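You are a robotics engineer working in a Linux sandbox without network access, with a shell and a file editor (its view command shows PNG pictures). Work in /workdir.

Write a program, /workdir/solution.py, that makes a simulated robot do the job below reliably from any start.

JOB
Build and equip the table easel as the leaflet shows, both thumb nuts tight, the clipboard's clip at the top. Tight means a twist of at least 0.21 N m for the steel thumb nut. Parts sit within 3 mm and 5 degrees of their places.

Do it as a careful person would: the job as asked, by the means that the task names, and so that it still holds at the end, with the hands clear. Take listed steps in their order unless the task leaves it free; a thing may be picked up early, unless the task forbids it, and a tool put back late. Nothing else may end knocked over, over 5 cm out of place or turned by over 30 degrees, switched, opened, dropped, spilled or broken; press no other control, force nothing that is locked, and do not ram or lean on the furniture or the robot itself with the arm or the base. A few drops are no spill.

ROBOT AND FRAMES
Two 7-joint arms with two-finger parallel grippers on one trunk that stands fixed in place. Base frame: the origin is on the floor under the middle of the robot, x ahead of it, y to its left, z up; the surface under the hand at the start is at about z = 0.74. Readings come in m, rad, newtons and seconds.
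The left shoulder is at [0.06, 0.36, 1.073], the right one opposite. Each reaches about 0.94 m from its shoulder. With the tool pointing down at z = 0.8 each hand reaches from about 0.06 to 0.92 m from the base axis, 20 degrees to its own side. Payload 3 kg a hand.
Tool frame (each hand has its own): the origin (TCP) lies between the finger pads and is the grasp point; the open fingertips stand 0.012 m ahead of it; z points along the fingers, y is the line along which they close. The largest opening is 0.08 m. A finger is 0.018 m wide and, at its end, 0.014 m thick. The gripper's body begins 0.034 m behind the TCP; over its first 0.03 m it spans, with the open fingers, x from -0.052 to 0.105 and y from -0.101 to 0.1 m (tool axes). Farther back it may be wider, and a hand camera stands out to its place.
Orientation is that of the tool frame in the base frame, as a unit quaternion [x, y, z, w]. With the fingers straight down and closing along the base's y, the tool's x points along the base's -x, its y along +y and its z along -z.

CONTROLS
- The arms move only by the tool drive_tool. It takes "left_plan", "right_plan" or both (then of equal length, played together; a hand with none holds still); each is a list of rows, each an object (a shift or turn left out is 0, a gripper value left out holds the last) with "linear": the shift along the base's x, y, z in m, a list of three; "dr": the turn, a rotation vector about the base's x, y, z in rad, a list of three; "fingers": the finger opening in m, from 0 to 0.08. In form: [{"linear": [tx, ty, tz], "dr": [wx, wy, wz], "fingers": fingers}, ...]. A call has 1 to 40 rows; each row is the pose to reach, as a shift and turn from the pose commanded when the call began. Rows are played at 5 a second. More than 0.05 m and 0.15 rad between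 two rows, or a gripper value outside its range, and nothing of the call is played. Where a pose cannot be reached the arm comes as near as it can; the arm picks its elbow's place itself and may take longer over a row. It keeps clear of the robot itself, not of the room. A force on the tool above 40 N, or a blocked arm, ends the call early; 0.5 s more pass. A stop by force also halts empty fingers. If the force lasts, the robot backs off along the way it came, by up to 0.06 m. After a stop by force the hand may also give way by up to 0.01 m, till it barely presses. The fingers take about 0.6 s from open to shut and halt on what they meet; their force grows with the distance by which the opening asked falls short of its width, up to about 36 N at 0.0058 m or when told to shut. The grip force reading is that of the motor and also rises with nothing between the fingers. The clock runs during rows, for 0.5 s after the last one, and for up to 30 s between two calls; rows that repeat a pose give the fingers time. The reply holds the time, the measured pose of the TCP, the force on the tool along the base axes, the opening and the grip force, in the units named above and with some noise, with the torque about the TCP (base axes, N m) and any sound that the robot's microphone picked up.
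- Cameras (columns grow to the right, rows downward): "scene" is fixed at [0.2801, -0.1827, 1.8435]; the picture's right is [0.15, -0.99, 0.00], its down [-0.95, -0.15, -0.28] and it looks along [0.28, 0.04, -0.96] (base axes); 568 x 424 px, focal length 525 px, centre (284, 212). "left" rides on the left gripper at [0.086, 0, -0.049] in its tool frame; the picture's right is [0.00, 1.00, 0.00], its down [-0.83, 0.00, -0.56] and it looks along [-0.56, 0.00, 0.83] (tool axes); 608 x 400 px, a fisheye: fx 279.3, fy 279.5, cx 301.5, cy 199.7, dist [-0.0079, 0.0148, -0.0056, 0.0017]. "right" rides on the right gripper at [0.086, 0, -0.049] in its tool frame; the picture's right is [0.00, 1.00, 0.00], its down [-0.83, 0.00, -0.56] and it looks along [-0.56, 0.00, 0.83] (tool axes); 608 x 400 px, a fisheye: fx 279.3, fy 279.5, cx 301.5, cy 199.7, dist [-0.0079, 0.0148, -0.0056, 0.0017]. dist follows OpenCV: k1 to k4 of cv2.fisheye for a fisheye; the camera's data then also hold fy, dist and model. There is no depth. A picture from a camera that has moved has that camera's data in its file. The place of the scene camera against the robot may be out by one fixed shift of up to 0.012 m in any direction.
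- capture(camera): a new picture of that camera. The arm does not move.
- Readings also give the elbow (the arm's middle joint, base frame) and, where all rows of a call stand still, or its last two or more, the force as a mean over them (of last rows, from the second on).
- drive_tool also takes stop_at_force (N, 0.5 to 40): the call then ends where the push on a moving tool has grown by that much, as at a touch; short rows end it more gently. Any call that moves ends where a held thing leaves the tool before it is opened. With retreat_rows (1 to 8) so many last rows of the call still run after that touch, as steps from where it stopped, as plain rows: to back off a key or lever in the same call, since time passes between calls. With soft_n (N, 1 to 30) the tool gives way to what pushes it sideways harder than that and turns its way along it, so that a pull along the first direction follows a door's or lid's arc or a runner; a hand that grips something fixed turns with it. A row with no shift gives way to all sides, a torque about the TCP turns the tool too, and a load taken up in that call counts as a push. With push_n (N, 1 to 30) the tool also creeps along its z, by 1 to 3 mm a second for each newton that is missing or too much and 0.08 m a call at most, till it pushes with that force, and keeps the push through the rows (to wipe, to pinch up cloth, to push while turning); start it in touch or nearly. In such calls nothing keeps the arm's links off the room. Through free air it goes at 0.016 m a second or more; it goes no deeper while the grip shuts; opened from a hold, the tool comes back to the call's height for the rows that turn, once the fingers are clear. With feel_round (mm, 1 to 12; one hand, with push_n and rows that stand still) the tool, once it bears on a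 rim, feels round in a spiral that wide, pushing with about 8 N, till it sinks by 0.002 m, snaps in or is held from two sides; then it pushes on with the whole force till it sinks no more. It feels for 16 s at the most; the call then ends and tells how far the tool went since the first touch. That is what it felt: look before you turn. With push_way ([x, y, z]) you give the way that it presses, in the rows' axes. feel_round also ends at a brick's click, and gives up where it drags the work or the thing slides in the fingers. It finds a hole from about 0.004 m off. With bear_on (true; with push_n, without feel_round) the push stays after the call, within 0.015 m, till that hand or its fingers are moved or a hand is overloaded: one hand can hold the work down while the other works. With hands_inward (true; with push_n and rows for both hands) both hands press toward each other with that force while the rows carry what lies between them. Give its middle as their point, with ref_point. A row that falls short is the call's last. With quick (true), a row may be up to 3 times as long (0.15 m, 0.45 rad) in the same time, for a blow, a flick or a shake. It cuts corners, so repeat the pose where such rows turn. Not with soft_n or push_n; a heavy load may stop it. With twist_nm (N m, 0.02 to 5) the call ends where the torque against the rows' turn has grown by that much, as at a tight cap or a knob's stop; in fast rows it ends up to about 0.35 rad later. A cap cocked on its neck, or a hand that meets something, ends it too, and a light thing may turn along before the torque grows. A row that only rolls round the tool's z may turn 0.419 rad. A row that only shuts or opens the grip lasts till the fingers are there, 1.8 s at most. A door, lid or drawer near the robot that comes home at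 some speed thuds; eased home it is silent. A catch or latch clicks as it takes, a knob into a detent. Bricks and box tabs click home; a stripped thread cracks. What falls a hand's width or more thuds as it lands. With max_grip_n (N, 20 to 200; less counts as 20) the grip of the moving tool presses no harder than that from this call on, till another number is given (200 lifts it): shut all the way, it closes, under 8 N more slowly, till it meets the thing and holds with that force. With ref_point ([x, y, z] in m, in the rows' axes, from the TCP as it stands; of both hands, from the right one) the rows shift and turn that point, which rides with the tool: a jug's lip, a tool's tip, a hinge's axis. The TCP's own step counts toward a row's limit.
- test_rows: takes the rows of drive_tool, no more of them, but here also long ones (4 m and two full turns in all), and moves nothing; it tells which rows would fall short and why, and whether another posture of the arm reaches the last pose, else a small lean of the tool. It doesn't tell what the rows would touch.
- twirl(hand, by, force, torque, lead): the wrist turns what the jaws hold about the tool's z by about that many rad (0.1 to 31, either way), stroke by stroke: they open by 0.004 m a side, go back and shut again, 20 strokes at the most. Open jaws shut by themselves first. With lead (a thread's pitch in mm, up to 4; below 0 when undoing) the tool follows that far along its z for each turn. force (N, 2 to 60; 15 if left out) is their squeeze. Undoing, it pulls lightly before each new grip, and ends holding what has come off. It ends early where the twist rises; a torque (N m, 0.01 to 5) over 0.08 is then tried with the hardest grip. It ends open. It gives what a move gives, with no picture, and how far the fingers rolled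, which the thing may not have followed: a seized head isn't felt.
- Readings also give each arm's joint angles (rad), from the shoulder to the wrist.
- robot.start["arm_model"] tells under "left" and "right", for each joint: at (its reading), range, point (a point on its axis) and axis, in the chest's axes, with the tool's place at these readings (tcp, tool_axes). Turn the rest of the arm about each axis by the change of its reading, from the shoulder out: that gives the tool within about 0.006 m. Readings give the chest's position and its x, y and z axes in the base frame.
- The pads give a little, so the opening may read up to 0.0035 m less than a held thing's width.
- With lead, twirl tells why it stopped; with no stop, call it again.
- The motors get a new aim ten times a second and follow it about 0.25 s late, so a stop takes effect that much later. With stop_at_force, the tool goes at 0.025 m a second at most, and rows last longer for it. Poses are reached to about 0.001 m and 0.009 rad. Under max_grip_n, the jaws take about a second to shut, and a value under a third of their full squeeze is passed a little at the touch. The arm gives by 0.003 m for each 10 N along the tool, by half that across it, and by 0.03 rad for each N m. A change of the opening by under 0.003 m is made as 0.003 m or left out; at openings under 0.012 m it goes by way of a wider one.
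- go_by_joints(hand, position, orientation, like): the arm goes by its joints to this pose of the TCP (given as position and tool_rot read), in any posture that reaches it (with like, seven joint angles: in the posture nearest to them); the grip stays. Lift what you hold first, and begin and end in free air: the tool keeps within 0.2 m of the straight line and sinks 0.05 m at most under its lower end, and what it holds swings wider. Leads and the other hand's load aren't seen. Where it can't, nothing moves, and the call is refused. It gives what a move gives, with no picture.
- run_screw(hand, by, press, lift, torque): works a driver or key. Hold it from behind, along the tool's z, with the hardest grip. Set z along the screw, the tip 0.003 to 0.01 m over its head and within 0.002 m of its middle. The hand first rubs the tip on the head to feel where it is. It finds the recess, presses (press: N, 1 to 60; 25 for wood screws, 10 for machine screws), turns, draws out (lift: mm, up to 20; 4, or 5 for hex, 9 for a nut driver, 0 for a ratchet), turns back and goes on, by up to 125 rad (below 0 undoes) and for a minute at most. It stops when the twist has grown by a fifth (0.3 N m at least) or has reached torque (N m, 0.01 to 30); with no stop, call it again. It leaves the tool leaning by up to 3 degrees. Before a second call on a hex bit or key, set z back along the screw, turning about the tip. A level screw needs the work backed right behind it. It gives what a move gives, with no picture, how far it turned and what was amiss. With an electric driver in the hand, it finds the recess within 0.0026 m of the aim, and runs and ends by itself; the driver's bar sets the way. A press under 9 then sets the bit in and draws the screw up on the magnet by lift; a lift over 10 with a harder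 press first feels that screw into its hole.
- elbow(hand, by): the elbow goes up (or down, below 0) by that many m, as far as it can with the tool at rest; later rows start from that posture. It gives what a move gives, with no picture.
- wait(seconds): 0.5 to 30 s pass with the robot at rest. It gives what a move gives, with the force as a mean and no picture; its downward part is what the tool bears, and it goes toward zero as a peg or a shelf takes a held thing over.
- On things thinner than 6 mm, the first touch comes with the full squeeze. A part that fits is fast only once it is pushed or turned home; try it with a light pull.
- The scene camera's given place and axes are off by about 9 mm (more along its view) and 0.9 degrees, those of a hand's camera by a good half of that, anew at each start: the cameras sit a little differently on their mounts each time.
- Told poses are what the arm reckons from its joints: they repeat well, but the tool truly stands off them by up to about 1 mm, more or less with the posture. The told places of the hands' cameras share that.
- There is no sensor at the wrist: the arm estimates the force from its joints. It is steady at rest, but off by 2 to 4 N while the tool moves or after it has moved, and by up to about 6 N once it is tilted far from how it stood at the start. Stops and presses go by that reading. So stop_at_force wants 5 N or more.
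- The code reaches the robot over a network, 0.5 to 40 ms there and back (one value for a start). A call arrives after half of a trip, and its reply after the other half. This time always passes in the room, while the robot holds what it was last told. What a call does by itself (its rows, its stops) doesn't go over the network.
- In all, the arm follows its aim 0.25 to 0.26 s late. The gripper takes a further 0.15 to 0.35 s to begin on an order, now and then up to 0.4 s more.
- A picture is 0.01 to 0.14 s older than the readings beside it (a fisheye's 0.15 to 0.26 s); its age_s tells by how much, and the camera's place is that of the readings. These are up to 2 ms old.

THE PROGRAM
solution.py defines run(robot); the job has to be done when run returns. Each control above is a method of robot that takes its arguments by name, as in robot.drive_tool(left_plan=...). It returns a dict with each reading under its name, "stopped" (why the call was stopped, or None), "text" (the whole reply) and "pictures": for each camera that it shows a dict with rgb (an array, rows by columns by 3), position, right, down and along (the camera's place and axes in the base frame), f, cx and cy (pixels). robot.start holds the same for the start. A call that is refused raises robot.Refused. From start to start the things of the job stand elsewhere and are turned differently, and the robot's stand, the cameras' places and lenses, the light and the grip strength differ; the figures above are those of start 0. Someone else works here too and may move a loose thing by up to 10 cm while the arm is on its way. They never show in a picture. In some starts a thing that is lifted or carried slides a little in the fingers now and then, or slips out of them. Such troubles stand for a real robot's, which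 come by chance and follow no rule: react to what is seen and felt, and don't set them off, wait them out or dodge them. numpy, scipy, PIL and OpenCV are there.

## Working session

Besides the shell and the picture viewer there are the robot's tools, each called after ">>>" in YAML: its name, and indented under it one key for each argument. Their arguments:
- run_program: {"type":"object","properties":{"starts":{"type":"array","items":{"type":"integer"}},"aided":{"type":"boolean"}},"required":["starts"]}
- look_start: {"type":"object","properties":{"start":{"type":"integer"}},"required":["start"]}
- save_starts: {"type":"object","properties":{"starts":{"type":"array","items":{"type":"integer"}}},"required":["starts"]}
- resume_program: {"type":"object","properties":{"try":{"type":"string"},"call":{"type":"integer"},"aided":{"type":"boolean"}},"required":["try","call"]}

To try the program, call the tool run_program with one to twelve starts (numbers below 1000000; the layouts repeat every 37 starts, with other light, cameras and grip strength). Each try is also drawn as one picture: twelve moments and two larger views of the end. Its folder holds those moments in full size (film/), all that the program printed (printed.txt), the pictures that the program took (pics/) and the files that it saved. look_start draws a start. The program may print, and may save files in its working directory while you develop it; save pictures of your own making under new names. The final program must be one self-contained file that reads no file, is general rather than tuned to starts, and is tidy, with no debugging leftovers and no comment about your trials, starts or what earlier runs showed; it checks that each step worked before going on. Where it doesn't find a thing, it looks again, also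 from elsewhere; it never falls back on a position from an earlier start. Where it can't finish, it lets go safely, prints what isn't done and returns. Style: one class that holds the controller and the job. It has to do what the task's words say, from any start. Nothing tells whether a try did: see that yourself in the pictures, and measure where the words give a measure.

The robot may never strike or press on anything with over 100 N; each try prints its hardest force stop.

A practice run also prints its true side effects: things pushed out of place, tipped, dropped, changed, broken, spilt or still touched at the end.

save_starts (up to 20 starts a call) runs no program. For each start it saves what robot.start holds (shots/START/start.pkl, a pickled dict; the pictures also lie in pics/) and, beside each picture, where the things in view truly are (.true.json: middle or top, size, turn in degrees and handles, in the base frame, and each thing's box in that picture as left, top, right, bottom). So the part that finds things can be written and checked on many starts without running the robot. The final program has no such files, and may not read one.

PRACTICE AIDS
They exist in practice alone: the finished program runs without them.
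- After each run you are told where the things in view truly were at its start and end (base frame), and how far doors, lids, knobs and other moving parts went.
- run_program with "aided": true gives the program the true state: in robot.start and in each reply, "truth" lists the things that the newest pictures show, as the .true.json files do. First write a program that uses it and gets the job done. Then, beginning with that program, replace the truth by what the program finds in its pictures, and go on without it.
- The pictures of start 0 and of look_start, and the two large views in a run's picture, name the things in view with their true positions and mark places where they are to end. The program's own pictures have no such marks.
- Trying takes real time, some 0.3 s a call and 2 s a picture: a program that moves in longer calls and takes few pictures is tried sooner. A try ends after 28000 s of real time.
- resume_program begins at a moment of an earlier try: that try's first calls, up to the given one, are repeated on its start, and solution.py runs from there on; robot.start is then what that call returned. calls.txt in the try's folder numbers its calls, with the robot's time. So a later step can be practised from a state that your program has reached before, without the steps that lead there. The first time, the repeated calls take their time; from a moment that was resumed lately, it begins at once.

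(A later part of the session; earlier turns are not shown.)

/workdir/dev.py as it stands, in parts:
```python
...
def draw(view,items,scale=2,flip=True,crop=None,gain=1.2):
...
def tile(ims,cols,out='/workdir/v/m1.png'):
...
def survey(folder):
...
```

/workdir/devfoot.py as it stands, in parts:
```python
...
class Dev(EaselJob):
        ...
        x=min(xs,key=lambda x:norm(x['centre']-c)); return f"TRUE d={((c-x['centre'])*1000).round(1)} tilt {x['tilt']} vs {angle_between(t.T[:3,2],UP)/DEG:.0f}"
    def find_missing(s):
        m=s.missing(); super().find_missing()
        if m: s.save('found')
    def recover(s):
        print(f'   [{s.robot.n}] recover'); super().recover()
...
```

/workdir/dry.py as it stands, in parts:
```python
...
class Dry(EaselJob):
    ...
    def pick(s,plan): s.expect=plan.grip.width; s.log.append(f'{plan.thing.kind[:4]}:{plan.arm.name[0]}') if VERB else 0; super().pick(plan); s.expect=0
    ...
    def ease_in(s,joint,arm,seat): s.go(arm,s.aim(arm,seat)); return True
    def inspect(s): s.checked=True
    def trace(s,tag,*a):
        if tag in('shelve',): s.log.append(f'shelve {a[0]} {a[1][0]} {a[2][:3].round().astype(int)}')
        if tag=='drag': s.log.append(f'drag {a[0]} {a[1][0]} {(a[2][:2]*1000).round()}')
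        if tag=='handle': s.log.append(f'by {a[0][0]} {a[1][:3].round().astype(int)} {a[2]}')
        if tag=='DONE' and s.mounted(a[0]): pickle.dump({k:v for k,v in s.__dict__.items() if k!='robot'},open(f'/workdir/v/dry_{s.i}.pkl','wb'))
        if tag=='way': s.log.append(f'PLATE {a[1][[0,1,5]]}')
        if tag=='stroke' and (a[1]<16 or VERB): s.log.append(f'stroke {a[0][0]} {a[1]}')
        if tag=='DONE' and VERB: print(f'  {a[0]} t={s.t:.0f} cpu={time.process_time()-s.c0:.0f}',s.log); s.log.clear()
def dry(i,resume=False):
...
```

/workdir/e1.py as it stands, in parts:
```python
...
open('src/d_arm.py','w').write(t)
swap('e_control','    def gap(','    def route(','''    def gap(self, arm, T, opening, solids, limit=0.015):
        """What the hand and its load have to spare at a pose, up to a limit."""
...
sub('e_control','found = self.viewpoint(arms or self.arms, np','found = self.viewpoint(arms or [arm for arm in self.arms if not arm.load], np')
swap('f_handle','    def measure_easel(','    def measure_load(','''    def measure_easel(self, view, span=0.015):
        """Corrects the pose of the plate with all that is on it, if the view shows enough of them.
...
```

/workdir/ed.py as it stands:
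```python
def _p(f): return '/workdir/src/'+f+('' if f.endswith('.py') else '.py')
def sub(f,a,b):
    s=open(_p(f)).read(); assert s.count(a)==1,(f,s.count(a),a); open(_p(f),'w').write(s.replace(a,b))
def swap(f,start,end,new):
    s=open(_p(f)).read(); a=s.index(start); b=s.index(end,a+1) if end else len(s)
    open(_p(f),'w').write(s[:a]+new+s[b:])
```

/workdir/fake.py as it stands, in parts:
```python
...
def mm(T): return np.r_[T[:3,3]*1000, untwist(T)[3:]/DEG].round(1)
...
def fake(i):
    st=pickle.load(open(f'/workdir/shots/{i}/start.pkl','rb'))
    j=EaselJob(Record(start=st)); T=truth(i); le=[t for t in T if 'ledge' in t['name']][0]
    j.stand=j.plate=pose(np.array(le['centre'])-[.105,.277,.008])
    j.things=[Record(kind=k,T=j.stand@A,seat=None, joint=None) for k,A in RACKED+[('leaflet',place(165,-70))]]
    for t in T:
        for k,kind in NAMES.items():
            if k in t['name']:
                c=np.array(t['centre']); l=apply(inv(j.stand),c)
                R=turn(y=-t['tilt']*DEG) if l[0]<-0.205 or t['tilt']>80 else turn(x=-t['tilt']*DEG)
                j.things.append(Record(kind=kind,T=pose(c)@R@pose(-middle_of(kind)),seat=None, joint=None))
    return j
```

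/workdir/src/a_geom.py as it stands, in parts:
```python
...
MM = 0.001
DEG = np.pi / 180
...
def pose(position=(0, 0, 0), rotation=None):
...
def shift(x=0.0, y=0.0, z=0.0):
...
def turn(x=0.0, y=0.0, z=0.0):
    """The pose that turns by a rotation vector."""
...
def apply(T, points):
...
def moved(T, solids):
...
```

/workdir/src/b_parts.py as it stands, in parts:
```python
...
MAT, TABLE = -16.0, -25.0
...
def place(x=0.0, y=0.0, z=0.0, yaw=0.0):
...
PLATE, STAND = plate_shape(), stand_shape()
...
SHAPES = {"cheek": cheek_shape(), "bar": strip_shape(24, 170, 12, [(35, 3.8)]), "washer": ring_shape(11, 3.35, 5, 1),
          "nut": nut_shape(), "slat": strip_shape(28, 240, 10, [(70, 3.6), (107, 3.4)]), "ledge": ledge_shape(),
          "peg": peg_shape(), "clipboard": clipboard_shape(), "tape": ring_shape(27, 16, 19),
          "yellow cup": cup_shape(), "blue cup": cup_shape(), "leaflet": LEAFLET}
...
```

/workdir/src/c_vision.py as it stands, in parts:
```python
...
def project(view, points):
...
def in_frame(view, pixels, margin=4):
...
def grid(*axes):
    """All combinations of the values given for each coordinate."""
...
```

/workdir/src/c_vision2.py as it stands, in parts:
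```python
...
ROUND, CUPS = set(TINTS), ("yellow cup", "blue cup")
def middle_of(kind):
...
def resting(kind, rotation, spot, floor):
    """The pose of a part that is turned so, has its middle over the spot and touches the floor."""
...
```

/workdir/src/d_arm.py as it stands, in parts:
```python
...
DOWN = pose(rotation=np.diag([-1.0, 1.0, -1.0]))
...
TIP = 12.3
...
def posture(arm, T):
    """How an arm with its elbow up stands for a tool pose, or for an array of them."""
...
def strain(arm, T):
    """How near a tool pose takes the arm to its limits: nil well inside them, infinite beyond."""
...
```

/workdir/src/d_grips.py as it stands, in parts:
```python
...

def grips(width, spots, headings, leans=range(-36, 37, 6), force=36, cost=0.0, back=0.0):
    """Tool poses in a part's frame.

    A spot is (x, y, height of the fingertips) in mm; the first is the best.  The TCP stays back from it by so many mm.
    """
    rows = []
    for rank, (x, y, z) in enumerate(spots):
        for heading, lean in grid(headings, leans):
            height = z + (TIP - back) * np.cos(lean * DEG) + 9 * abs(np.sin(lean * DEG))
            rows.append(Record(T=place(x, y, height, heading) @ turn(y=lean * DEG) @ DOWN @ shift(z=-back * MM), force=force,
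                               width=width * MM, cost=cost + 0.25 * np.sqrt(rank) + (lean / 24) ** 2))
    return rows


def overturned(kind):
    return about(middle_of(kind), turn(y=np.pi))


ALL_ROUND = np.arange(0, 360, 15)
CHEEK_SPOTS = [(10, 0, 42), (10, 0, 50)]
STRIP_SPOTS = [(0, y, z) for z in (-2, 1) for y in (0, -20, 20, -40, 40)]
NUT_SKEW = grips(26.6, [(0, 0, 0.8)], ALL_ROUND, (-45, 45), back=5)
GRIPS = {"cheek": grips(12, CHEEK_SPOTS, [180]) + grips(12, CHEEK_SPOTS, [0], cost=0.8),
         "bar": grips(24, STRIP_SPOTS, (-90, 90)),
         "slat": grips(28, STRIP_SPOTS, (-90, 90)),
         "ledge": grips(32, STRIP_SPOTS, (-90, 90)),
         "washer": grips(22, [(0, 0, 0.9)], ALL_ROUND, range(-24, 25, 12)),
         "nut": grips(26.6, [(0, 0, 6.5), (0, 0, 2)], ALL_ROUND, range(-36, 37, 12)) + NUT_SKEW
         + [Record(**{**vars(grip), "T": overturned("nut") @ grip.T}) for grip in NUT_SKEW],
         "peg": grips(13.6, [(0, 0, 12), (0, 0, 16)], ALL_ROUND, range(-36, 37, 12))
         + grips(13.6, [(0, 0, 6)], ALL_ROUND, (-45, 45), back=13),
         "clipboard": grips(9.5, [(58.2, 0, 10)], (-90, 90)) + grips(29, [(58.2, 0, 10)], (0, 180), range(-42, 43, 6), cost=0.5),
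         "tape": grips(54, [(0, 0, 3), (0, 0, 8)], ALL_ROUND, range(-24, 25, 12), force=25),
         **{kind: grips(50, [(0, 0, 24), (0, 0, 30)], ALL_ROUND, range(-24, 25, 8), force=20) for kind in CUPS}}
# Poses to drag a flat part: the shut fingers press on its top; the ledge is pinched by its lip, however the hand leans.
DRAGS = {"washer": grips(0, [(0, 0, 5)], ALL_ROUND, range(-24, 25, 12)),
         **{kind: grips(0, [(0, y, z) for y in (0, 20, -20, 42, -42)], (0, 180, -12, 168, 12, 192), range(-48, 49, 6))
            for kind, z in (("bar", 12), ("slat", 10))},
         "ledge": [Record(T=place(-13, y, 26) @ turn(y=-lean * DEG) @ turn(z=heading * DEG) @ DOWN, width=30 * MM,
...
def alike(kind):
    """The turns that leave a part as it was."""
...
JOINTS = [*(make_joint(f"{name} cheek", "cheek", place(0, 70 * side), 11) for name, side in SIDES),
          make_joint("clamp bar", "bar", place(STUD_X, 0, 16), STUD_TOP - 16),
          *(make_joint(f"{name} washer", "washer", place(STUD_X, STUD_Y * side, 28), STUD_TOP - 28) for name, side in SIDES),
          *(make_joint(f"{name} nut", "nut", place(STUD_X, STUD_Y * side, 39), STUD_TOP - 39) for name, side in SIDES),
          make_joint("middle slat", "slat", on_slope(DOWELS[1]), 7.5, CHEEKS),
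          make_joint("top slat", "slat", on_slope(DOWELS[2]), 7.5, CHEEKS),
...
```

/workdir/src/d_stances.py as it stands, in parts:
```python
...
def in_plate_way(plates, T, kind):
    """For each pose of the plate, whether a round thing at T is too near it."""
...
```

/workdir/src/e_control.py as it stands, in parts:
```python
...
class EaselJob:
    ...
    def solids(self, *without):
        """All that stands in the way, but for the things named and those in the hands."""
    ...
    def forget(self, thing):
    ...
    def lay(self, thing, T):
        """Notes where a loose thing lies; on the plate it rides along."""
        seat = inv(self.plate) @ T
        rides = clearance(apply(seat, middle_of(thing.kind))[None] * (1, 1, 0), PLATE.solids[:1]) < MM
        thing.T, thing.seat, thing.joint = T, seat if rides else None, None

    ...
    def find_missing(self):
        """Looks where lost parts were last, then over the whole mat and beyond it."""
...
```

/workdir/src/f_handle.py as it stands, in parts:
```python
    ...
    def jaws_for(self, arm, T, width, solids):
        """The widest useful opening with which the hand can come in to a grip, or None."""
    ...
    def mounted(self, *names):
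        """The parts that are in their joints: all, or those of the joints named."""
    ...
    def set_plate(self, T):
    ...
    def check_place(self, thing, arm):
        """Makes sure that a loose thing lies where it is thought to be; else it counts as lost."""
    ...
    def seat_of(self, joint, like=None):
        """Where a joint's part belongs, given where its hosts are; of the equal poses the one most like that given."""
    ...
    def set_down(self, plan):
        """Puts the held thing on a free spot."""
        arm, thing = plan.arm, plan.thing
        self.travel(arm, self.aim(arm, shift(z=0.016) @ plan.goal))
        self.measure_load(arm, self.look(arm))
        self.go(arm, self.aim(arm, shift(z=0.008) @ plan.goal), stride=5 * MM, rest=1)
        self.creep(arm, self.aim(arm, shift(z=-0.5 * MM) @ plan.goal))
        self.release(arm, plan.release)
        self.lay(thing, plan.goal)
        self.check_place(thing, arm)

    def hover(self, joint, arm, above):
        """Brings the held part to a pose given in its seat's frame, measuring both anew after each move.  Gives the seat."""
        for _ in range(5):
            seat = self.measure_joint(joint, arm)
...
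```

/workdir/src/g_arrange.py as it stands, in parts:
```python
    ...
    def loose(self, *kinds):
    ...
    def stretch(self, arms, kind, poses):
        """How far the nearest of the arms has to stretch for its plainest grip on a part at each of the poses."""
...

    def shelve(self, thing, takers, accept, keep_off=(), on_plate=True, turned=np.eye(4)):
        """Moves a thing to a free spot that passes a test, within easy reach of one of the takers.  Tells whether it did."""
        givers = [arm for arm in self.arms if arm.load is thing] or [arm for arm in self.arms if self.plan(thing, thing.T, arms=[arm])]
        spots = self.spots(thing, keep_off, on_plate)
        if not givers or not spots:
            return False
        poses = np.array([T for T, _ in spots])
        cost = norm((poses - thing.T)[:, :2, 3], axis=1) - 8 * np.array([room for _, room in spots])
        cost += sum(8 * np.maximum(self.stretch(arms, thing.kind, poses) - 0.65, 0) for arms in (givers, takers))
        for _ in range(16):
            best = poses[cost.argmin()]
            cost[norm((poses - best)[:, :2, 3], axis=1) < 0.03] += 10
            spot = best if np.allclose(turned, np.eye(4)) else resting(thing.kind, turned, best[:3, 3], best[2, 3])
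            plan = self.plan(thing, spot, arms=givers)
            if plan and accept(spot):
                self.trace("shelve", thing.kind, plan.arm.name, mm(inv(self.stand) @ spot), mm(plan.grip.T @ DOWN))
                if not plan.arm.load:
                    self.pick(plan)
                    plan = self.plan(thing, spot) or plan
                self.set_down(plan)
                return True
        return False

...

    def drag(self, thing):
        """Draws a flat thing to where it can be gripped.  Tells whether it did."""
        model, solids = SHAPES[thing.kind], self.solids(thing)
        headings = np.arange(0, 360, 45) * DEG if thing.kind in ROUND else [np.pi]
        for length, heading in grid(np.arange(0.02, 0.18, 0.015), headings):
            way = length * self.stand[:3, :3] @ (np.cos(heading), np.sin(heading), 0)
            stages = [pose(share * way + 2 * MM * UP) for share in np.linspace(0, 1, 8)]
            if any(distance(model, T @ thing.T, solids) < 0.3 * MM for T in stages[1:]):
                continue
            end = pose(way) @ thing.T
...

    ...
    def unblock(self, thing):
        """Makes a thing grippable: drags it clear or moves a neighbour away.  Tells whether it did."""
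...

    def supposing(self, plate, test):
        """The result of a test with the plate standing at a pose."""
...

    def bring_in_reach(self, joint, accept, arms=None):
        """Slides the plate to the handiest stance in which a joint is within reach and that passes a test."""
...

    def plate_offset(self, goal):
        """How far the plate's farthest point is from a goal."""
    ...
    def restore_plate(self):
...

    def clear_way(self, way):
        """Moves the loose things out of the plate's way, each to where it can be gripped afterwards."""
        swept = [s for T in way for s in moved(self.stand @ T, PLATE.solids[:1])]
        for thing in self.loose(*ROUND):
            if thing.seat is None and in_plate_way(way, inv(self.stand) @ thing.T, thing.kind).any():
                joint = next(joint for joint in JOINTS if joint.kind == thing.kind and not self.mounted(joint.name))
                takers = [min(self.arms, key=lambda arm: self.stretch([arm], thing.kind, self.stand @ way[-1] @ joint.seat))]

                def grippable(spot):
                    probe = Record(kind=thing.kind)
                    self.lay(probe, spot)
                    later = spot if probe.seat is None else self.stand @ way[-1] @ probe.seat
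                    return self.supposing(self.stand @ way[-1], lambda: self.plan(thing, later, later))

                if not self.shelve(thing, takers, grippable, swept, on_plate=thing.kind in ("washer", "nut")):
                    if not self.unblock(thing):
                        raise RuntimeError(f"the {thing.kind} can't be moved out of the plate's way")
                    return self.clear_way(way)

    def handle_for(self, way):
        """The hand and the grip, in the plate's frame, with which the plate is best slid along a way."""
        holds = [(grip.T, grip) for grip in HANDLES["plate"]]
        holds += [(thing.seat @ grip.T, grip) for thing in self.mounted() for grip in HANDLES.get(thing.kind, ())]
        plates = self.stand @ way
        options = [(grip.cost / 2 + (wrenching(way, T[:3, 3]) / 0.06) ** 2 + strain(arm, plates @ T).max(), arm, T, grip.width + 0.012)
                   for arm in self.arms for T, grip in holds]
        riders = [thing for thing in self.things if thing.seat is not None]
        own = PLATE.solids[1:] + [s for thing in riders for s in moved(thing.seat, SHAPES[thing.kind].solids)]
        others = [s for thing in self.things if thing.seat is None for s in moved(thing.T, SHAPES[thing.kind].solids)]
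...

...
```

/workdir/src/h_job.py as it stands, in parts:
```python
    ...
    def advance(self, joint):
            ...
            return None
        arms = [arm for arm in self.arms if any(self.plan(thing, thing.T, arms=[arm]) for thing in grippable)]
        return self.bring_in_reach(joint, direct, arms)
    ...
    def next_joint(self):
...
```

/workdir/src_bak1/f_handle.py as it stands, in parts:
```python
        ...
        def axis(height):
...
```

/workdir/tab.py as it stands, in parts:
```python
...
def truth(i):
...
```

```bash
cd /workdir; cat > t14.py <<'E'
from dev import *
import json,sys
from tab import truth
ims=[]
for i,nm in ((9,'nut'),(15,'nut'),(16,'peg'),(16,'nut'),(17,'nut'),(25,'nut')):
    stand,views=survey(f'runs/010_start{i}')
    t=[t for t in truth(i) if nm in t['name'] and t['tilt']>5][0]; c=np.array(t['centre']); print(i,t)
    vs=sorted([v for v in views if in_frame(v,project(v,c),20)],key=lambda v:norm(v.T[:3,3]-c))[:2]
    for v in vs:
        im=draw(v,[(np.array([np.r_[c+[0.03,0,0]]]),(0,0,255))],scale=3,crop=(c,45)); cv2.putText(im,f'{i}',(5,22),0,0.8,(0,255,255),2); ims.append(im)
tile(ims,4)
E
python t14.py | cut -c1-200
```

```text
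9 {'name': 'steel thumb nut', 'centre': [0.449, -0.155, 0.753], 'size': [0.028, 0.028, 0.016], 'yaw': -51.0, 'tilt': 90, 'foot_top_z': [0.735, 0.771], 'box': [338, 42, 364, 66]}
15 {'name': 'steel thumb nut', 'centre': [0.5, -0.271, 0.753], 'size': [0.028, 0.028, 0.016], 'yaw': -100.0, 'tilt': 90, 'foot_top_z': [0.735, 0.771], 'box': [347, 56, 373, 74]}
16 {'name': 'red stop peg', 'centre': [0.584, -0.247, 0.756], 'size': [0.014, 0.014, 0.028], 'yaw': -91.0, 'tilt': 90, 'foot_top_z': [0.746, 0.766], 'box': [211, 138, 226, 163]}
16 {'name': 'steel thumb nut', 'centre': [0.504, -0.132, 0.751], 'size': [0.028, 0.028, 0.016], 'yaw': -18.0, 'tilt': 33, 'foot_top_z': [0.734, 0.767], 'box': [309, 60, 338, 89]}
17 {'name': 'steel thumb nut', 'centre': [0.457, -0.143, 0.752], 'size': [0.028, 0.028, 0.016], 'yaw': -143.0, 'tilt': 53, 'foot_top_z': [0.733, 0.772], 'box': [234, 68, 260, 93]}
25 {'name': 'steel thumb nut', 'centre': [0.607, -0.18, 0.752], 'size': [0.028, 0.028, 0.016], 'yaw': 105.0, 'tilt': 52, 'foot_top_z': [0.733, 0.771], 'box': [386, 98, 407, 120]}
```

View /workdir/v/m1.png

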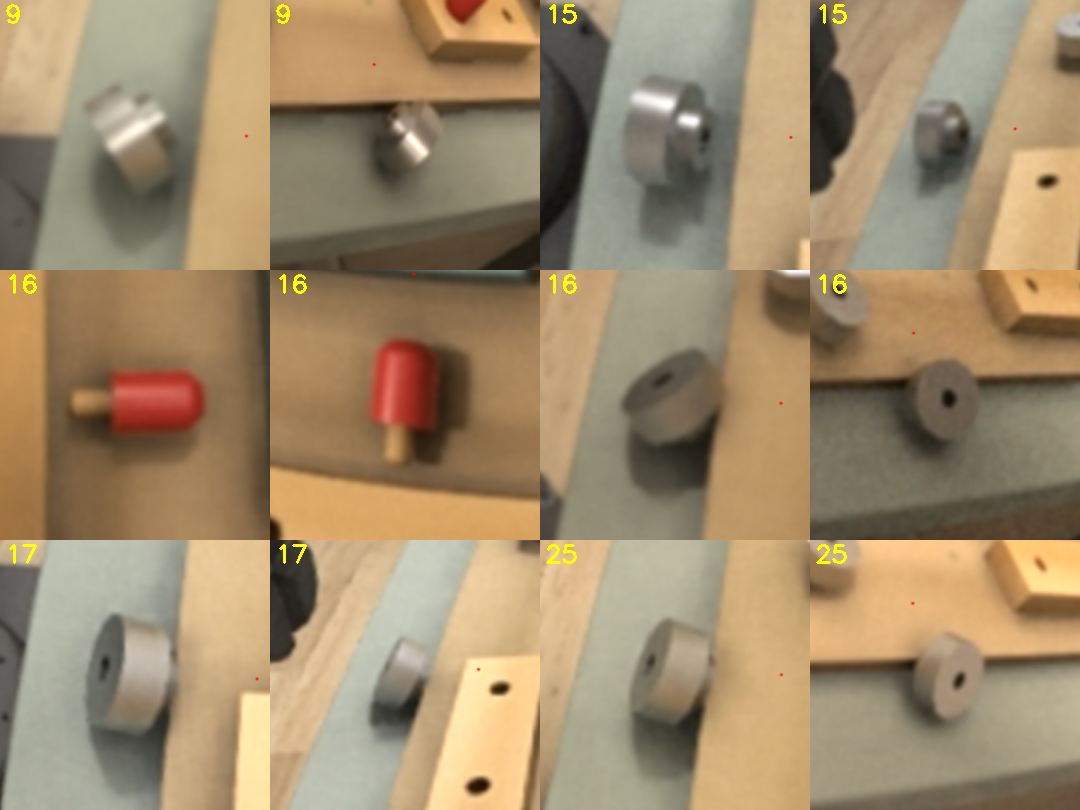

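```bash
cd /workdir; cat > e2.py <<'E'
from ed import *
sub('d_grips','NUT_SKEW = grips(26.6, [(0, 0, 0.8)], ALL_ROUND, (-45, 45), back=5)\n','')
swap('d_grips','         "nut": grips(','         "clipboard": grips(','''         "nut": grips(26.6, [(0, 0, 6.5), (0, 0, 2)], ALL_ROUND, range(-36, 37, 12))
         + grips(26.6, [(0, 0, 0.8)], (0, 180), (-90, -70, -54, -45, 45, 54, 70, 90), back=5)
         + [Record(**{**vars(grip), "T": overturned("nut") @ grip.T})
            for grip in grips(26.6, [(0, 0, 0.8)], ALL_ROUND, (-50, 0, 50), back=5)],
         "peg": grips(13.6, [(0, 0, 12), (0, 0, 16)], ALL_ROUND, range(-36, 37, 12))
         + grips(13.6, [(0, 0, 6)], (0, 180), (-54, -45, 45, 54), back=13) + grips(13.6, [(0, 0, 8)], (0, 180), (-90, 90), back=7),
''')
sub('d_grips','# Poses to drag a flat part','''# Tilts at which a part may be let go, each with the tilt at which it then comes to rest.
SETTLING = {"nut": ((0, 0), (24, 0), (90, 90), (108, 90)), "peg": ((0, 0), (90, 90))}
# Poses to drag a flat part''')
sub('e_control','''        """Notes where a loose thing lies; on the plate it rides along."""
''','''        """Notes where a loose thing lies; on the plate it rides along.  A tilted round one gets a level y axis."""
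        if thing.kind in ROUND and abs(T[2, 2]) < 0.99:
            T = T @ turn(z=np.arctan2(T[2, 1], T[2, 0]))
''')
sub('f_handle','''        self.lay(thing, plan.goal)
        self.check_place(thing, arm)
''','''        self.lay(thing, plan.goal)
        if plan.goal[2, 2] < 0.99:
            self.forget(thing)
        else:
            self.check_place(thing, arm)
''')
sub('f_handle','"""Puts the held thing on a free spot."""','"""Puts the held thing on a free spot.  If it is let go at a tilt it has to be found anew."""')
swap('g_arrange','    def shelve(','    def drag(','''    def shelve(self, thing, takers, accept, keep_off=(), on_plate=True):
        """Moves a thing to a free spot that passes a test, within easy reach of one of the takers.  Tells whether it did.

        It ends upright if it can, else on its side.
        """
        givers = [arm for arm in self.arms if arm.load is thing] or [arm for arm in self.arms if self.plan(thing, thing.T, arms=[arm])]
        spots = self.spots(thing, keep_off, on_plate)
        if not givers or not spots:
            return False
        poses = np.array([T for T, _ in spots])
        costs = norm((poses - thing.T)[:, :2, 3], axis=1) - 8 * np.array([room for _, room in spots])
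        costs += sum(8 * np.maximum(self.stretch(arms, thing.kind, poses) - 0.65, 0) for arms in (givers, takers))
        for tilts in SETTLING.get(thing.kind, [(0, 0)]) if thing.T[2, 2] < 0.95 else [(0, 0)]:
            cost = costs.copy()
            for heading in np.arange(32 if any(tilts) else 16) * 135 * DEG:
                spot = rest = best = poses[cost.argmin()]
                cost[norm((poses - best)[:, :2, 3], axis=1) < 0.03] += 10
                if any(tilts):
                    spot, rest = (resting(thing.kind, turn(z=heading) @ turn(y=a * DEG), best[:3, 3], best[2, 3]) for a in tilts)
                plan = self.plan(thing, spot, arms=givers)
                if plan and accept(rest):
                    self.trace("shelve", thing.kind, plan.arm.name, mm(inv(self.stand) @ spot), mm(plan.grip.T @ DOWN), rest)
                    if not plan.arm.load:
                        self.pick(plan)
                        plan = self.plan(thing, spot) or plan
                    self.set_down(plan)
                    return True
        return False

    def relay(self, thing, seat):
        """Sets a thing down where and how a hand can take it to its seat; a nut on its side, where it can be righted."""
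        def handy(rest):
            if thing.kind == "nut" and rest[2, 2] < 0.5:
                middle = apply(rest, middle_of("nut"))
                leaning = (resting("nut", turn(z=a) @ turn(y=24 * DEG), middle, middle[2] - 13.8 * MM) for a in np.arange(4) * np.pi / 2)
                return any(self.plan(thing, goal, rest) for goal in leaning)
            return self.plan(thing, seat, rest)

        return self.shelve(thing, [arm for arm in self.arms if self.plan(thing, seat, seat, [arm])] or self.arms, handy)

''')
swap('g_arrange','    def clear_way(','    def handle_for(','''    def clear_way(self, way):
        """Moves the loose things out of the plate's way, and washers and nuts to where they can be gripped afterwards."""
        swept = [s for T in way for s in moved(self.stand @ T, PLATE.solids[:1])]
        end = self.stand @ way[-1]
        clamp = [Record(kind=joint.kind, T=end @ joint.seat, seat=None, joint=None) for joint in JOINTS if joint.kind in ("bar", "nut")]

        def grippable(thing, spot):
            probe = Record(kind=thing.kind)
            self.lay(probe, spot)
            later = spot if probe.seat is None else end @ probe.seat
            return self.supposing(end, lambda: self.plan(thing, later, later), clamp)

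        for thing in self.loose(*ROUND):
            needed = thing.kind in ("washer", "nut")
            in_way = thing.seat is None and in_plate_way(way, inv(self.stand) @ thing.T, thing.kind).any()
            if in_way or needed and not grippable(thing, thing.T):
                joint = next(joint for joint in JOINTS if joint.kind == thing.kind and not self.mounted(joint.name))
                takers = [min(self.arms, key=lambda arm: self.stretch([arm], thing.kind, end @ joint.seat))]
                if not self.shelve(thing, takers, lambda spot: grippable(thing, spot), swept, on_plate=needed):
                    if not self.plan(thing, thing.T) and self.unblock(thing):
                        return self.clear_way(way)
                    if in_way:
                        raise RuntimeError(f"the {thing.kind} can't be moved out of the plate's way")
                if self.lost:
                    self.find_missing()
                    return self.clear_way(way)

''')
swap('g_arrange','    def supposing(','    def bring_in_reach(','''    def supposing(self, plate, test, added=()):
        """The result of a test with the plate standing at a pose, and with some things added."""
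        present, things = self.plate, self.things
        self.things = things + list(added)
        self.set_plate(plate)
        result = test()
        self.things = things
        self.set_plate(present)
        return result

''')
sub('h_job','''        arms = [arm for arm in self.arms if any(''','''        if not grippable and self.plate_offset(self.stand) > 0.02:
            return self.restore_plate()
        arms = [arm for arm in self.arms if any(''')
E
python e2.py
python - <<'E'
s=open('/workdir/fake.py').read()
s=s.replace("""                j.things.append(Record(kind=kind,T=pose(c)@R@pose(-middle_of(kind)),seat=None, joint=None))""","""                if kind=='peg' and t['tilt']>80: R=turn(y=np.pi/2)
                if kind=='nut' and i==9: R=turn(z=39*DEG)@R
                j.things.append(Record(kind=kind)); j.lay(j.things[-1],pose(c)@R@pose(-middle_of(kind)))""")
open('/workdir/fake.py','w').write(s)
s=open('/workdir/dry.py').read()
s=s.replace("""        if tag in('shelve',): s.log.append(f'shelve {a[0]} {a[1][0]} {a[2][:3].round().astype(int)}')""","""        if tag in('shelve',): s.log.append(f'shelve {a[0]} {a[1][0]} {a[2][:3].round().astype(int)}'+(f' tilt {a[2][3:].round()}' if norm(a[2][3:5])>5 else '')); s.rest=a[4]""")
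s=s.replace("""    def inspect(s)""","""    def find_missing(s):
        for t in s.lost: s.things.append(t); s.lay(t,s.rest)
        s.lost=[]
    def inspect(s)""")
open('/workdir/dry.py','w').write(s)
E
cat > dr.sh <<'E'
#!/bin/bash
# dr.sh [flags] -- starts
fl=""; while [[ "$1" == -* ]]; do fl="$fl $1"; shift; done
export OMP_NUM_THREADS=1 OPENBLAS_NUM_THREADS=1
printf "%s\n" "$@" | xargs -P 2 -I{} sh -c "python dry.py $fl {} > v/d{}.txt 2>&1"
for i in "$@"; do cat v/d$i.txt | uniq | sed 's/  */ /g' | cut -c1-600; done
E
chmod +x dr.sh; time ./dr.sh 9 16 6 14
```

```text
9 [675. -77.]
trouble: the right nut is out of reach wherever the plate stands
giving up: a step failed too often
not done: right nut, middle slat, top slat, ledge, left peg, right peg, clipboard, tape, yellow cup, blue cup
 t=418 cpu=52 
16 [725. -77.]
trouble: the right peg is out of reach wherever the plate stands
giving up: a step failed too often
not done: right peg, clipboard, tape, yellow cup, blue cup
 t=881 cpu=80 PLATE [-50. -25. 25.]; shelve peg r [-127 -224 -16]; shelve washer r [-97 9 0]; shelve nut r [-34 -12 0]; by l [10 70 56] 0.027; PLATE [0. 0. 0.]; by l [10 70 56] 0.028
6 [775. 23.]
The easel is built and equipped.
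 t=1102 cpu=111 PLATE [-100. 5. 45.]; shelve peg r [-199 -92 -16]; shelve washer l [-97 9 0]; shelve washer l [-135 200 -16]; shelve nut l [-94 -36 0]; shelve nut l [-58 24 0]; by l [10 70 56] 0.095; PLATE [0. 0. 0.]; by l [10 70 56] 0.095; drag ledge l [-50. 0.]; shelve yellow cup l [-181 118 -16]
14 [ 825. -127.]
trouble: the clipboard is out of reach wherever the plate stands
giving up: a step failed too often
not done: clipboard, tape, yellow cup, blue cup
 t=1009 cpu=88 PLATE [-120. -10. 60.]; shelve washer r [-97 9 0]; shelve tape r [-179 204 -16]; shelve nut r [-70 -24 0]; shelve nut r [ -94 -108 0]; by r [10 70 57] 0.062; PLATE [0. 0. 0.]; by r [10 70 57] 0.065; drag slat l [-35. 0.]; shelve slat l [-192 33 -16]; drag ledge l [-125. 0.]
real	2m51.388s
user	5m31.471s
sys	0m3.925s
```

```bash
cd /workdir; cat > t13.py <<'E'
from dry import *
def why(j,w,P,table=None):
    for a in j.arms:
        S=j.solids(w)+moved(P,SHAPES[w.kind].solids); seen=0
        for i,g in enumerate(table or GRIPS[w.kind]):
            T=P@g.T; p=posture(a,T)
            if T[2,2]<-0.43 and abs(T[2,1])<0.4 and (j.jaws_for(a,T,g.width,S) or '-a' in sys.argv) and p.stretch<0.75 and seen<14:
                seen+=1; print(' ',a.name,i,'axis',T[:3,2],'cam',T[:3,0],'in part',g.T[:3,2],'strain',strain(a,T).round(2),'st %.3f bend %.2f roll %.2f sw %.2f'%(p.stretch,p.bend,p.roll,p.swivel),j.jaws_for(a,T,g.width,S))
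def show(i,kind):
    j=dry(i,True); jt=j.next_joint(); print(i,jt.name,mm(inv(j.stand)@j.plate)); seat=j.seat_of(jt)
    for t in j.things:
        if not t.joint: print(t.kind,mm(inv(j.stand)@t.T),end='; ')
    w=j.loose(kind)[0]
    print('\ngrippable',[bool(j.plan(w,w.T,arms=[a])) for a in j.arms],'servable',[bool(j.plan(w,seat,seat,[a])) for a in j.arms],'direct',bool(j.plan(w,seat)))
    why(j,w,w.T); return j,w,seat
if __name__=='__main__':
    show(9,'nut'); show(16,'peg'); show(14,'clipboard')
E
python t13.py | sed 's/  */ /g'
```

```text
9 right nut [0. 0. 0. 0. 0. 0.]
slat [-20. 277. -6. 0. 0. 0.]; slat [ 41. 277. -6. 0. 0. 0.]; ledge [105. 277. -6. 0. 0. 0.]; clipboard [ 45. -357. -6. 0. 0. 0.]; leaflet [165. -70. 0. 0. 0. 0.]; peg [-175. -143. -11. 0. 0. 0.]; blue cup [-150. 396. -16. 0. 0. 0.]; peg [ 29. -238. -16. 0. 0. 0.]; yellow cup [-160. 279. -16. 0. 0. 0.]; tape [-166. 173. -16.5 0. 0. 0. ]; nut [-219.8 -73. -12. 30.5 -86.2 30.5]; 
grippable [False, False] servable [False, True] direct False
16 right peg [-0. -0. 0. -0. 0. 0.]
clipboard [ 45. -357. -6. 0. 0. 0.]; leaflet [165. -70. 0. 0. 0. 0.]; blue cup [-159. 418.9 -17.9 -14.1 -14.1 -89.2]; peg [-155. -170. -9. 127.3 0. 127.3]; yellow cup [-160. 279. -16. 0. 0. 0.]; tape [-153. 177. -16.5 0. 0. 0. ]; 
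grippable [False, False] servable [True, True] direct False
14 clipboard [-0. 0. 0. -0. 0. 0.]
clipboard [ 45. -357. -6. 0. 0. 0.]; leaflet [165. -70. 0. 0. 0. 0.]; blue cup [-201. 378. -16. 0. 0. 0.]; yellow cup [-160. 279. -16. 0. 0. 0.]; tape [-179.2 203.8 -16. 0. 0. 0. ]; 
grippable [False, False] servable [False, True] direct False
 right 29 axis [ 0.41 0. -0.91] cam [-0.91 0. -0.41] in part [ 0.41 0. -0.91] strain inf st 0.726 bend 0.76 roll 0.58 sw 0.09 0.045
 right 30 axis [ 0.31 0. -0.95] cam [-0.95 0. -0.31] in part [ 0.31 0. -0.95] strain inf st 0.740 bend 0.89 roll 0.61 sw 0.06 0.045
 right 51 axis [ 0.31 -0. -0.95] cam [ 0.95 -0. 0.31] in part [ 0.31 -0. -0.95] strain inf st 0.740 bend 0.89 roll -2.54 sw 0.06 0.045
 right 52 axis [ 0.41 -0. -0.91] cam [ 0.91 -0. 0.41] in part [ 0.41 -0. -0.91] strain inf st 0.726 bend 0.76 roll -2.56 sw 0.09 0.045
 right 53 axis [ 0.5 -0. -0.87] cam [ 0.87 -0. 0.5 ] in part [ 0.5 -0. -0.87] strain inf st 0.715 bend 0.53 roll -2.61 sw 0.15 0.045
 right 54 axis [ 0.59 -0. -0.81] cam [ 0.81 -0. 0.59] in part [ 0.59 -0. -0.81] strain inf st 0.707 bend 0.33 roll -2.70 sw 0.25 0.045
 right 55 axis [ 0.67 -0. -0.74] cam [ 0.74 -0. 0.67] in part [ 0.67 -0. -0.74] strain inf st 0.703 bend 0.18 roll -2.88 sw 0.45 0.045
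```

```bash
cd /workdir; cat > e3.py <<'E'
from ed import *
sub('d_grips','''         + grips(26.6, [(0, 0, 0.8)], (0, 180), (-90, -70, -54, -45, 45, 54, 70, 90), back=5)
''','''         + skew_grips(26.6, 11.5, (7, 3), (45, 54, 70, 90, 105))
''')
sub('d_grips','''         + grips(13.6, [(0, 0, 6)], (0, 180), (-54, -45, 45, 54), back=13) + grips(13.6, [(0, 0, 8)], (0, 180), (-90, 90), back=7),
''','''         + skew_grips(13.6, 12, [-0.7], (45, 54)) + skew_grips(13.6, 16, (5.3, 3), (75, 90, 105)),
''')
swap('d_grips','def grips(','def overturned(','''def grips(width, spots, headings, leans=range(-36, 37, 6), force=36, cost=0.0, back=0.0):
    """Tool poses in a part's frame.

    A spot is (x, y, height of the fingertips) in mm; the first is the best.  The TCP stays back from it by so many mm.
    """
    rows = []
    for rank, (x, y, z) in enumerate(spots):
        for heading, lean in grid(headings, leans):
            height = z + (TIP - back) * np.cos(lean * DEG) + 9 * abs(np.sin(lean * DEG))
            rows.append(Record(T=place(x, y, height, heading) @ turn(y=lean * DEG) @ DOWN @ shift(z=-back * MM), force=force,
                               width=width * MM, cost=cost + 0.25 * np.sqrt(rank) + (lean / 24) ** 2))
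    return rows


def skew_grips(width, height, depths, leans):
    """Grips for a round part that lies on its side: the fingertips reach so deep past a point on its axis."""
    return [Record(T=place(0, 0, height, heading) @ turn(y=side * lean * DEG) @ DOWN @ shift(z=(depth - TIP) * MM),
                   force=36, width=width * MM, cost=2 + lean / 45 + (7 - depth) / 4)
            for depth, lean, side, heading in grid(depths, leans, (-1, 1), (0, 180))]


''')
sub('d_grips','''         **{kind: grips(0, [(0, y, z) for y in (0, 20, -20, 42, -42)], (0, 180, -12, 168, 12, 192), range(-48, 49, 6))
''','''         "clipboard": grips(0, [(x, 0, 4.8) for x in (-10, -25)], (0, 180), range(-48, 49, 6)),
         **{kind: grips(0, [(0, y, z) for y in (0, 20, -20, 42, -42)], (0, 180, -12, 168, 12, 192), range(-48, 49, 6))
''')
E
python e3.py; time ./dr.sh -r 9 16 14 19
```

```text
9 [675. -77.]
The easel is built and equipped.
 t=949 cpu=62 shelve nut l [-196 -73 -13] tilt [ 0. 24. 0.]
16 [725. -77.]
trouble: the right peg is out of reach wherever the plate stands
giving up: a step failed too often
not done: right peg, clipboard, tape, yellow cup, blue cup
 t=881 cpu=25 PLATE [-50. -25. 25.]; shelve peg r [-127 -224 -16]; shelve washer r [-97 9 0]; shelve nut r [-34 -12 0]; by l [10 70 56] 0.027; PLATE [0. 0. 0.]; by l [10 70 56] 0.028
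14 [ 825. -127.]
trouble: the right hand has no free way
giving up: a step failed too often
not done: clipboard, tape, yellow cup, blue cup
 t=1050 cpu=31 PLATE [-120. -10. 60.]; shelve washer r [-97 9 0]; shelve tape r [-179 204 -16]; shelve nut r [-70 -24 0]; shelve nut r [ -94 -108 0]; by r [10 70 57] 0.062; PLATE [0. 0. 0.]; by r [10 70 57] 0.065; drag slat l [-35. 0.]; shelve slat l [-192 33 -16]; drag ledge l [-125. 0.]; drag clipboard r [-35. 0.]; PLATE [ 0. 15. 0.]; by r [ 10 -70 57] 0.004
Traceback (most recent call last):
 File "/workdir/dry.py", line 41, in <module>
 j=dry(i,'-r' in sys.argv)
 File "/workdir/dry.py", line 36, in dry
 j.__dict__.update(pickle.load(open(f'/workdir/v/dry_{i}.pkl','rb')))
 ~~~~^^^^^^^^^^^^^^^^^^^^^^^^^^^^^^^^
FileNotFoundError: [Errno 2] No such file or directory: '/workdir/v/dry_19.pkl'
real	1m3.357s
user	2m0.083s
sys	0m1.235s
```

```bash
cd /workdir; cat > t15.py <<'E'
from t13 import *
j,w,seat=show(16,'peg')
j,w,seat=show(14,'clipboard')
j.drag(w); print('dragged'); why(j,w,w.T); print('seat'); why(j,w,seat)
E
python t15.py | sed 's/  */ /g'
```

```text
16 right peg [-0. -0. 0. -0. 0. 0.]
clipboard [ 45. -357. -6. 0. 0. 0.]; leaflet [165. -70. 0. 0. 0. 0.]; blue cup [-159. 418.9 -17.9 -14.1 -14.1 -89.2]; peg [-155. -170. -9. 127.3 0. 127.3]; yellow cup [-160. 279. -16. 0. 0. 0.]; tape [-153. 177. -16.5 0. 0. 0. ]; 
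grippable [True, False] servable [True, True] direct False
 left 365 axis [ 0.26 -0. -0.97] cam [-0.97 -0. -0.26] in part [-0.97 0. 0.26] strain 0.71 st 0.692 bend 0.79 roll 1.86 sw 0.29 0.0296
 left 366 axis [ 0.26 -0. -0.97] cam [0.97 0. 0.26] in part [-0.97 0. 0.26] strain 0.71 st 0.692 bend 0.79 roll -1.28 sw 0.29 0.0296
 right 365 axis [ 0.26 -0. -0.97] cam [-0.97 -0. -0.26] in part [-0.97 0. 0.26] strain inf st 0.424 bend 0.05 roll 2.53 sw 1.60 0.0296
 right 366 axis [ 0.26 -0. -0.97] cam [0.97 0. 0.26] in part [-0.97 0. 0.26] strain inf st 0.424 bend 0.05 roll -0.61 sw 1.60 0.0296
14 clipboard [-0. 0. 0. -0. 0. 0.]
clipboard [ 45. -357. -6. 0. 0. 0.]; leaflet [165. -70. 0. 0. 0. 0.]; blue cup [-201. 378. -16. 0. 0. 0.]; yellow cup [-160. 279. -16. 0. 0. 0.]; tape [-179.2 203.8 -16. 0. 0. 0. ]; 
grippable [False, False] servable [False, True] direct False
 right 29 axis [ 0.41 0. -0.91] cam [-0.91 0. -0.41] in part [ 0.41 0. -0.91] strain inf st 0.726 bend 0.76 roll 0.58 sw 0.09 0.045
 right 30 axis [ 0.31 0. -0.95] cam [-0.95 0. -0.31] in part [ 0.31 0. -0.95] strain inf st 0.740 bend 0.89 roll 0.61 sw 0.06 0.045
 right 51 axis [ 0.31 -0. -0.95] cam [ 0.95 -0. 0.31] in part [ 0.31 -0. -0.95] strain inf st 0.740 bend 0.89 roll -2.54 sw 0.06 0.045
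 right 52 axis [ 0.41 -0. -0.91] cam [ 0.91 -0. 0.41] in part [ 0.41 -0. -0.91] strain inf st 0.726 bend 0.76 roll -2.56 sw 0.09 0.045
 right 53 axis [ 0.5 -0. -0.87] cam [ 0.87 -0. 0.5 ] in part [ 0.5 -0. -0.87] strain inf st 0.715 bend 0.53 roll -2.61 sw 0.15 0.045
 right 54 axis [ 0.59 -0. -0.81] cam [ 0.81 -0. 0.59] in part [ 0.59 -0. -0.81] strain inf st 0.707 bend 0.33 roll -2.70 sw 0.25 0.045
 right 55 axis [ 0.67 -0. -0.74] cam [ 0.74 -0. 0.67] in part [ 0.67 -0. -0.74] strain inf st 0.703 bend 0.18 roll -2.88 sw 0.45 0.045
dragged
 right 29 axis [ 0.41 0. -0.91] cam [-0.91 0. -0.41] in part [ 0.41 0. -0.91] strain 0.44 st 0.692 bend 0.50 roll 0.53 sw 0.13 0.045
 right 30 axis [ 0.31 0. -0.95] cam [-0.95 0. -0.31] in part [ 0.31 0. -0.95] strain 0.83 st 0.706 bend 0.70 roll 0.58 sw 0.07 0.045
 right 31 axis [ 0.21 0. -0.98] cam [-0.98 0. -0.21] in part [ 0.21 0. -0.98] strain inf st 0.721 bend 1.00 roll 0.61 sw 0.04 0.045
 right 32 axis [ 0.1 0. -0.99] cam [-0.99 0. -0.1 ] in part [ 0.1 0. -0.99] strain inf st 0.739 bend 1.13 roll 0.63 sw 0.02 0.045
 right 49 axis [ 0.1 -0. -0.99] cam [ 0.99 -0. 0.1 ] in part [ 0.1 -0. -0.99] strain inf st 0.739 bend 1.13 roll -2.51 sw 0.02 0.045
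 right 50 axis [ 0.21 -0. -0.98] cam [ 0.98 -0. 0.21] in part [ 0.21 -0. -0.98] strain inf st 0.721 bend 1.00 roll -2.53 sw 0.04 0.045
 right 51 axis [ 0.31 -0. -0.95] cam [ 0.95 -0. 0.31] in part [ 0.31 -0. -0.95] strain 1.7 st 0.706 bend 0.70 roll -2.56 sw 0.07 0.045
 right 52 axis [ 0.41 -0. -0.91] cam [ 0.91 -0. 0.41] in part [ 0.41 -0. -0.91] strain inf st 0.692 bend 0.50 roll -2.61 sw 0.13 0.045
 right 53 axis [ 0.5 -0. -0.87] cam [ 0.87 -0. 0.5 ] in part [ 0.5 -0. -0.87] strain inf st 0.682 bend 0.33 roll -2.69 sw 0.22 0.045
 right 54 axis [ 0.59 -0. -0.81] cam [ 0.81 -0. 0.59] in part [ 0.59 -0. -0.81] strain inf st 0.675 bend 0.18 roll -2.87 sw 0.42 0.045
 right 55 axis [ 0.67 -0. -0.74] cam [ 0.74 -0. 0.67] in part [ 0.67 -0. -0.74] strain inf st 0.671 bend 0.08 roll 2.77 sw 1.08 0.045
seat
 left 23 axis [ 0.31 -0.41 -0.86] cam [-0.14 -0.91 0.38] in part [-0. -0.41 -0.91] strain inf st 0.748 bend 0.79 roll 2.67 sw 0.27 0.025500000000000002
 left 24 axis [ 0.3 -0.5 -0.81] cam [-0.17 -0.87 0.47] in part [-0. -0.5 -0.87] strain inf st 0.744 bend 0.75 roll 2.54 sw 0.43 0.025500000000000002
 left 25 axis [ 0.28 -0.59 -0.76] cam [-0.2 -0.81 0.55] in part [-0. -0.59 -0.81] strain inf st 0.742 bend 0.74 roll 2.41 sw 0.59 0.025500000000000002
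 left 29 axis [ 0.69 -0. -0.72] cam [-0.72 0. -0.69] in part [ 0.41 0. -0.91] strain inf st 0.737 bend 0.68 roll 1.79 sw 0.67 0.045
 left 30 axis [ 0.62 -0. -0.79] cam [-0.79 0. -0.62] in part [ 0.31 0. -0.95] strain inf st 0.745 bend 0.76 roll 1.68 sw 0.53 0.045
 left 51 axis [ 0.62 -0. -0.79] cam [ 0.79 -0. 0.62] in part [ 0.31 -0. -0.95] strain inf st 0.745 bend 0.76 roll -1.46 sw 0.53 0.045
 left 52 axis [ 0.69 -0. -0.72] cam [ 0.72 -0. 0.69] in part [ 0.41 -0. -0.91] strain inf st 0.737 bend 0.68 roll -1.35 sw 0.67 0.045
 left 53 axis [ 0.77 -0. -0.64] cam [ 0.64 -0. 0.77] in part [ 0.5 -0. -0.87] strain inf st 0.732 bend 0.62 roll -1.21 sw 0.83 0.045
 left 54 axis [ 0.83 -0. -0.56] cam [ 0.56 -0. 0.83] in part [ 0.59 -0. -0.81] strain inf st 0.728 bend 0.57 roll -1.06 sw 1.02 0.045
 left 55 axis [ 0.88 -0. -0.47] cam [ 0.47 -0. 0.88] in part [ 0.67 -0. -0.74] strain inf st 0.726 bend 0.55 roll -0.88 sw 1.23 0.045
 right 3 axis [ 0.33 -0.31 -0.89] cam [ 0.11 0.95 -0.29] in part [ 0. -0.31 -0.95] strain inf st 0.691 bend 0.92 roll 3.06 sw 0.53 0.025500000000000002
 right 4 axis [ 0.33 -0.21 -0.92] cam [ 0.07 0.98 -0.2 ] in part [ 0. -0.21 -0.98] strain inf st 0.682 bend 0.81 roll 3.00 sw 0.44 0.025500000000000002
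 right 5 axis [ 0.34 -0.1 -0.93] cam [ 0.04 0.99 -0.1 ] in part [ 0. -0.1 -0.99] strain inf st 0.674 bend 0.71 roll 2.90 sw 0.32 0.025500000000000002
 right 6 axis [ 0.34 -0. -0.94] cam [-0. 1. -0.] in part [ 0. 0. -1.] strain inf st 0.668 bend 0.63 roll 2.78 sw 0.17 0.025500000000000002
 right 7 axis [ 0.34 0.1 -0.93] cam [-0.04 0.99 0.1 ] in part [-0. 0.1 -0.99] strain inf st 0.662 bend 0.57 roll 2.62 sw 0.01 0.025500000000000002
 right 8 axis [ 0.33 0.21 -0.92] cam [-0.07 0.98 0.2 ] in part [-0. 0.21 -0.98] strain 0.54 st 0.659 bend 0.54 roll 2.44 sw 0.21 0.025500000000000002
 right 9 axis [ 0.33 0.31 -0.89] cam [-0.11 0.95 0.29] in part [-0. 0.31 -0.95] strain 0.18 st 0.658 bend 0.54 roll 2.25 sw 0.42 0.025500000000000002
 right 10 axis [ 0.31 0.41 -0.86] cam [-0.14 0.91 0.38] in part [-0. 0.41 -0.91] strain 0.01 st 0.659 bend 0.56 roll 2.07 sw 0.62 0.025500000000000002
 right 11 axis [ 0.3 0.5 -0.81] cam [-0.17 0.87 0.47] in part [-0. 0.5 -0.87] strain 0.0 st 0.661 bend 0.62 roll 1.92 sw 0.79 0.025500000000000002
 right 12 axis [ 0.28 0.59 -0.76] cam [-0.2 0.81 0.55] in part [-0. 0.59 -0.81] strain 0.01 st 0.664 bend 0.68 roll 1.79 sw 0.94 0.025500000000000002
 right 16 axis [ 0.33 0.31 -0.89] cam [ 0.11 -0.95 -0.29] in part [ 0. 0.31 -0.95] strain 0.0 st 0.658 bend 0.54 roll -0.89 sw 0.42 0.025500000000000002
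 right 17 axis [ 0.33 0.21 -0.92] cam [ 0.07 -0.98 -0.2 ] in part [ 0. 0.21 -0.98] strain 0.0 st 0.659 bend 0.54 roll -0.70 sw 0.21 0.025500000000000002
 right 18 axis [ 0.34 0.1 -0.93] cam [ 0.04 -0.99 -0.1 ] in part [ 0. 0.1 -0.99] strain 0.0 st 0.662 bend 0.57 roll -0.52 sw 0.01 0.025500000000000002
 right 19 axis [ 0.34 -0. -0.94] cam [-0. -1. -0.] in part [ 0. 0. -1.] strain 0.02 st 0.668 bend 0.63 roll -0.36 sw 0.17 0.025500000000000002
```

```bash
cd /workdir; cat > t15.py <<'E'
from t13 import *
j=dry(16,True); w=j.loose('peg')[0]; seat=j.seat_of(j.next_joint())
for at in ((-170,0),(-170,100),(-170,-60),(-60,-240),(40,180),(-40,280)):
    out=[]
    for h in range(0,360,45):
        P=resting('peg',turn(z=h*DEG)@turn(y=np.pi/2),apply(j.stand,(at[0]*MM,at[1]*MM,0)),j.stand[2,3]+MAT*MM)
        t=time.time(); a=j.plan(w,P); b=j.plan(w,seat,P); c=j.plan(w,P,P)
        out.append(f"{h}:{'P' if a else '-'}{b.arm.name[0]+'%.0f'%(np.arccos(-b.grip.T[2,2])/DEG) if b else '-'}")
    print(at,*out,round(time.time()-t,2))
G=[g for g in GRIPS['peg'][336:] if g.T[2,2]<-0.5]
for a in j.arms:
  for S in alike('peg'):
    for g in G[:4:1]:
        T=seat@S@g.T
        if np.isfinite(strain(a,T)) and T[2,2]<-0.44 and j.jaws_for(a,T,g.width,j.solids(w)): print(a.name,T[:3,2],T[:3,0],strain(a,T).round(1))
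E
python t15.py | sed 's/  */ /g' | head -50
```

```text
(-170, 0) 0:P- 45:-- 90:-- 135:-- 180:-- 225:-- 270:-- 315:-- 0.33
(-170, 100) 0:-- 45:-- 90:-- 135:-- 180:-- 225:-- 270:-- 315:-- 0.31
(-170, -60) 0:P- 45:-- 90:-- 135:-- 180:-- 225:-- 270:-- 315:-- 0.3
(-60, -240) 0:-- 45:-- 90:-- 135:-- 180:-- 225:-- 270:-- 315:-- 0.18
(40, 180) 0:-- 45:-- 90:-- 135:-- 180:-- 225:P- 270:P- 315:-- 0.19
(-40, 280) 0:-- 45:P- 90:-- 135:P- 180:P- 225:P- 270:-- 315:P- 0.26
```

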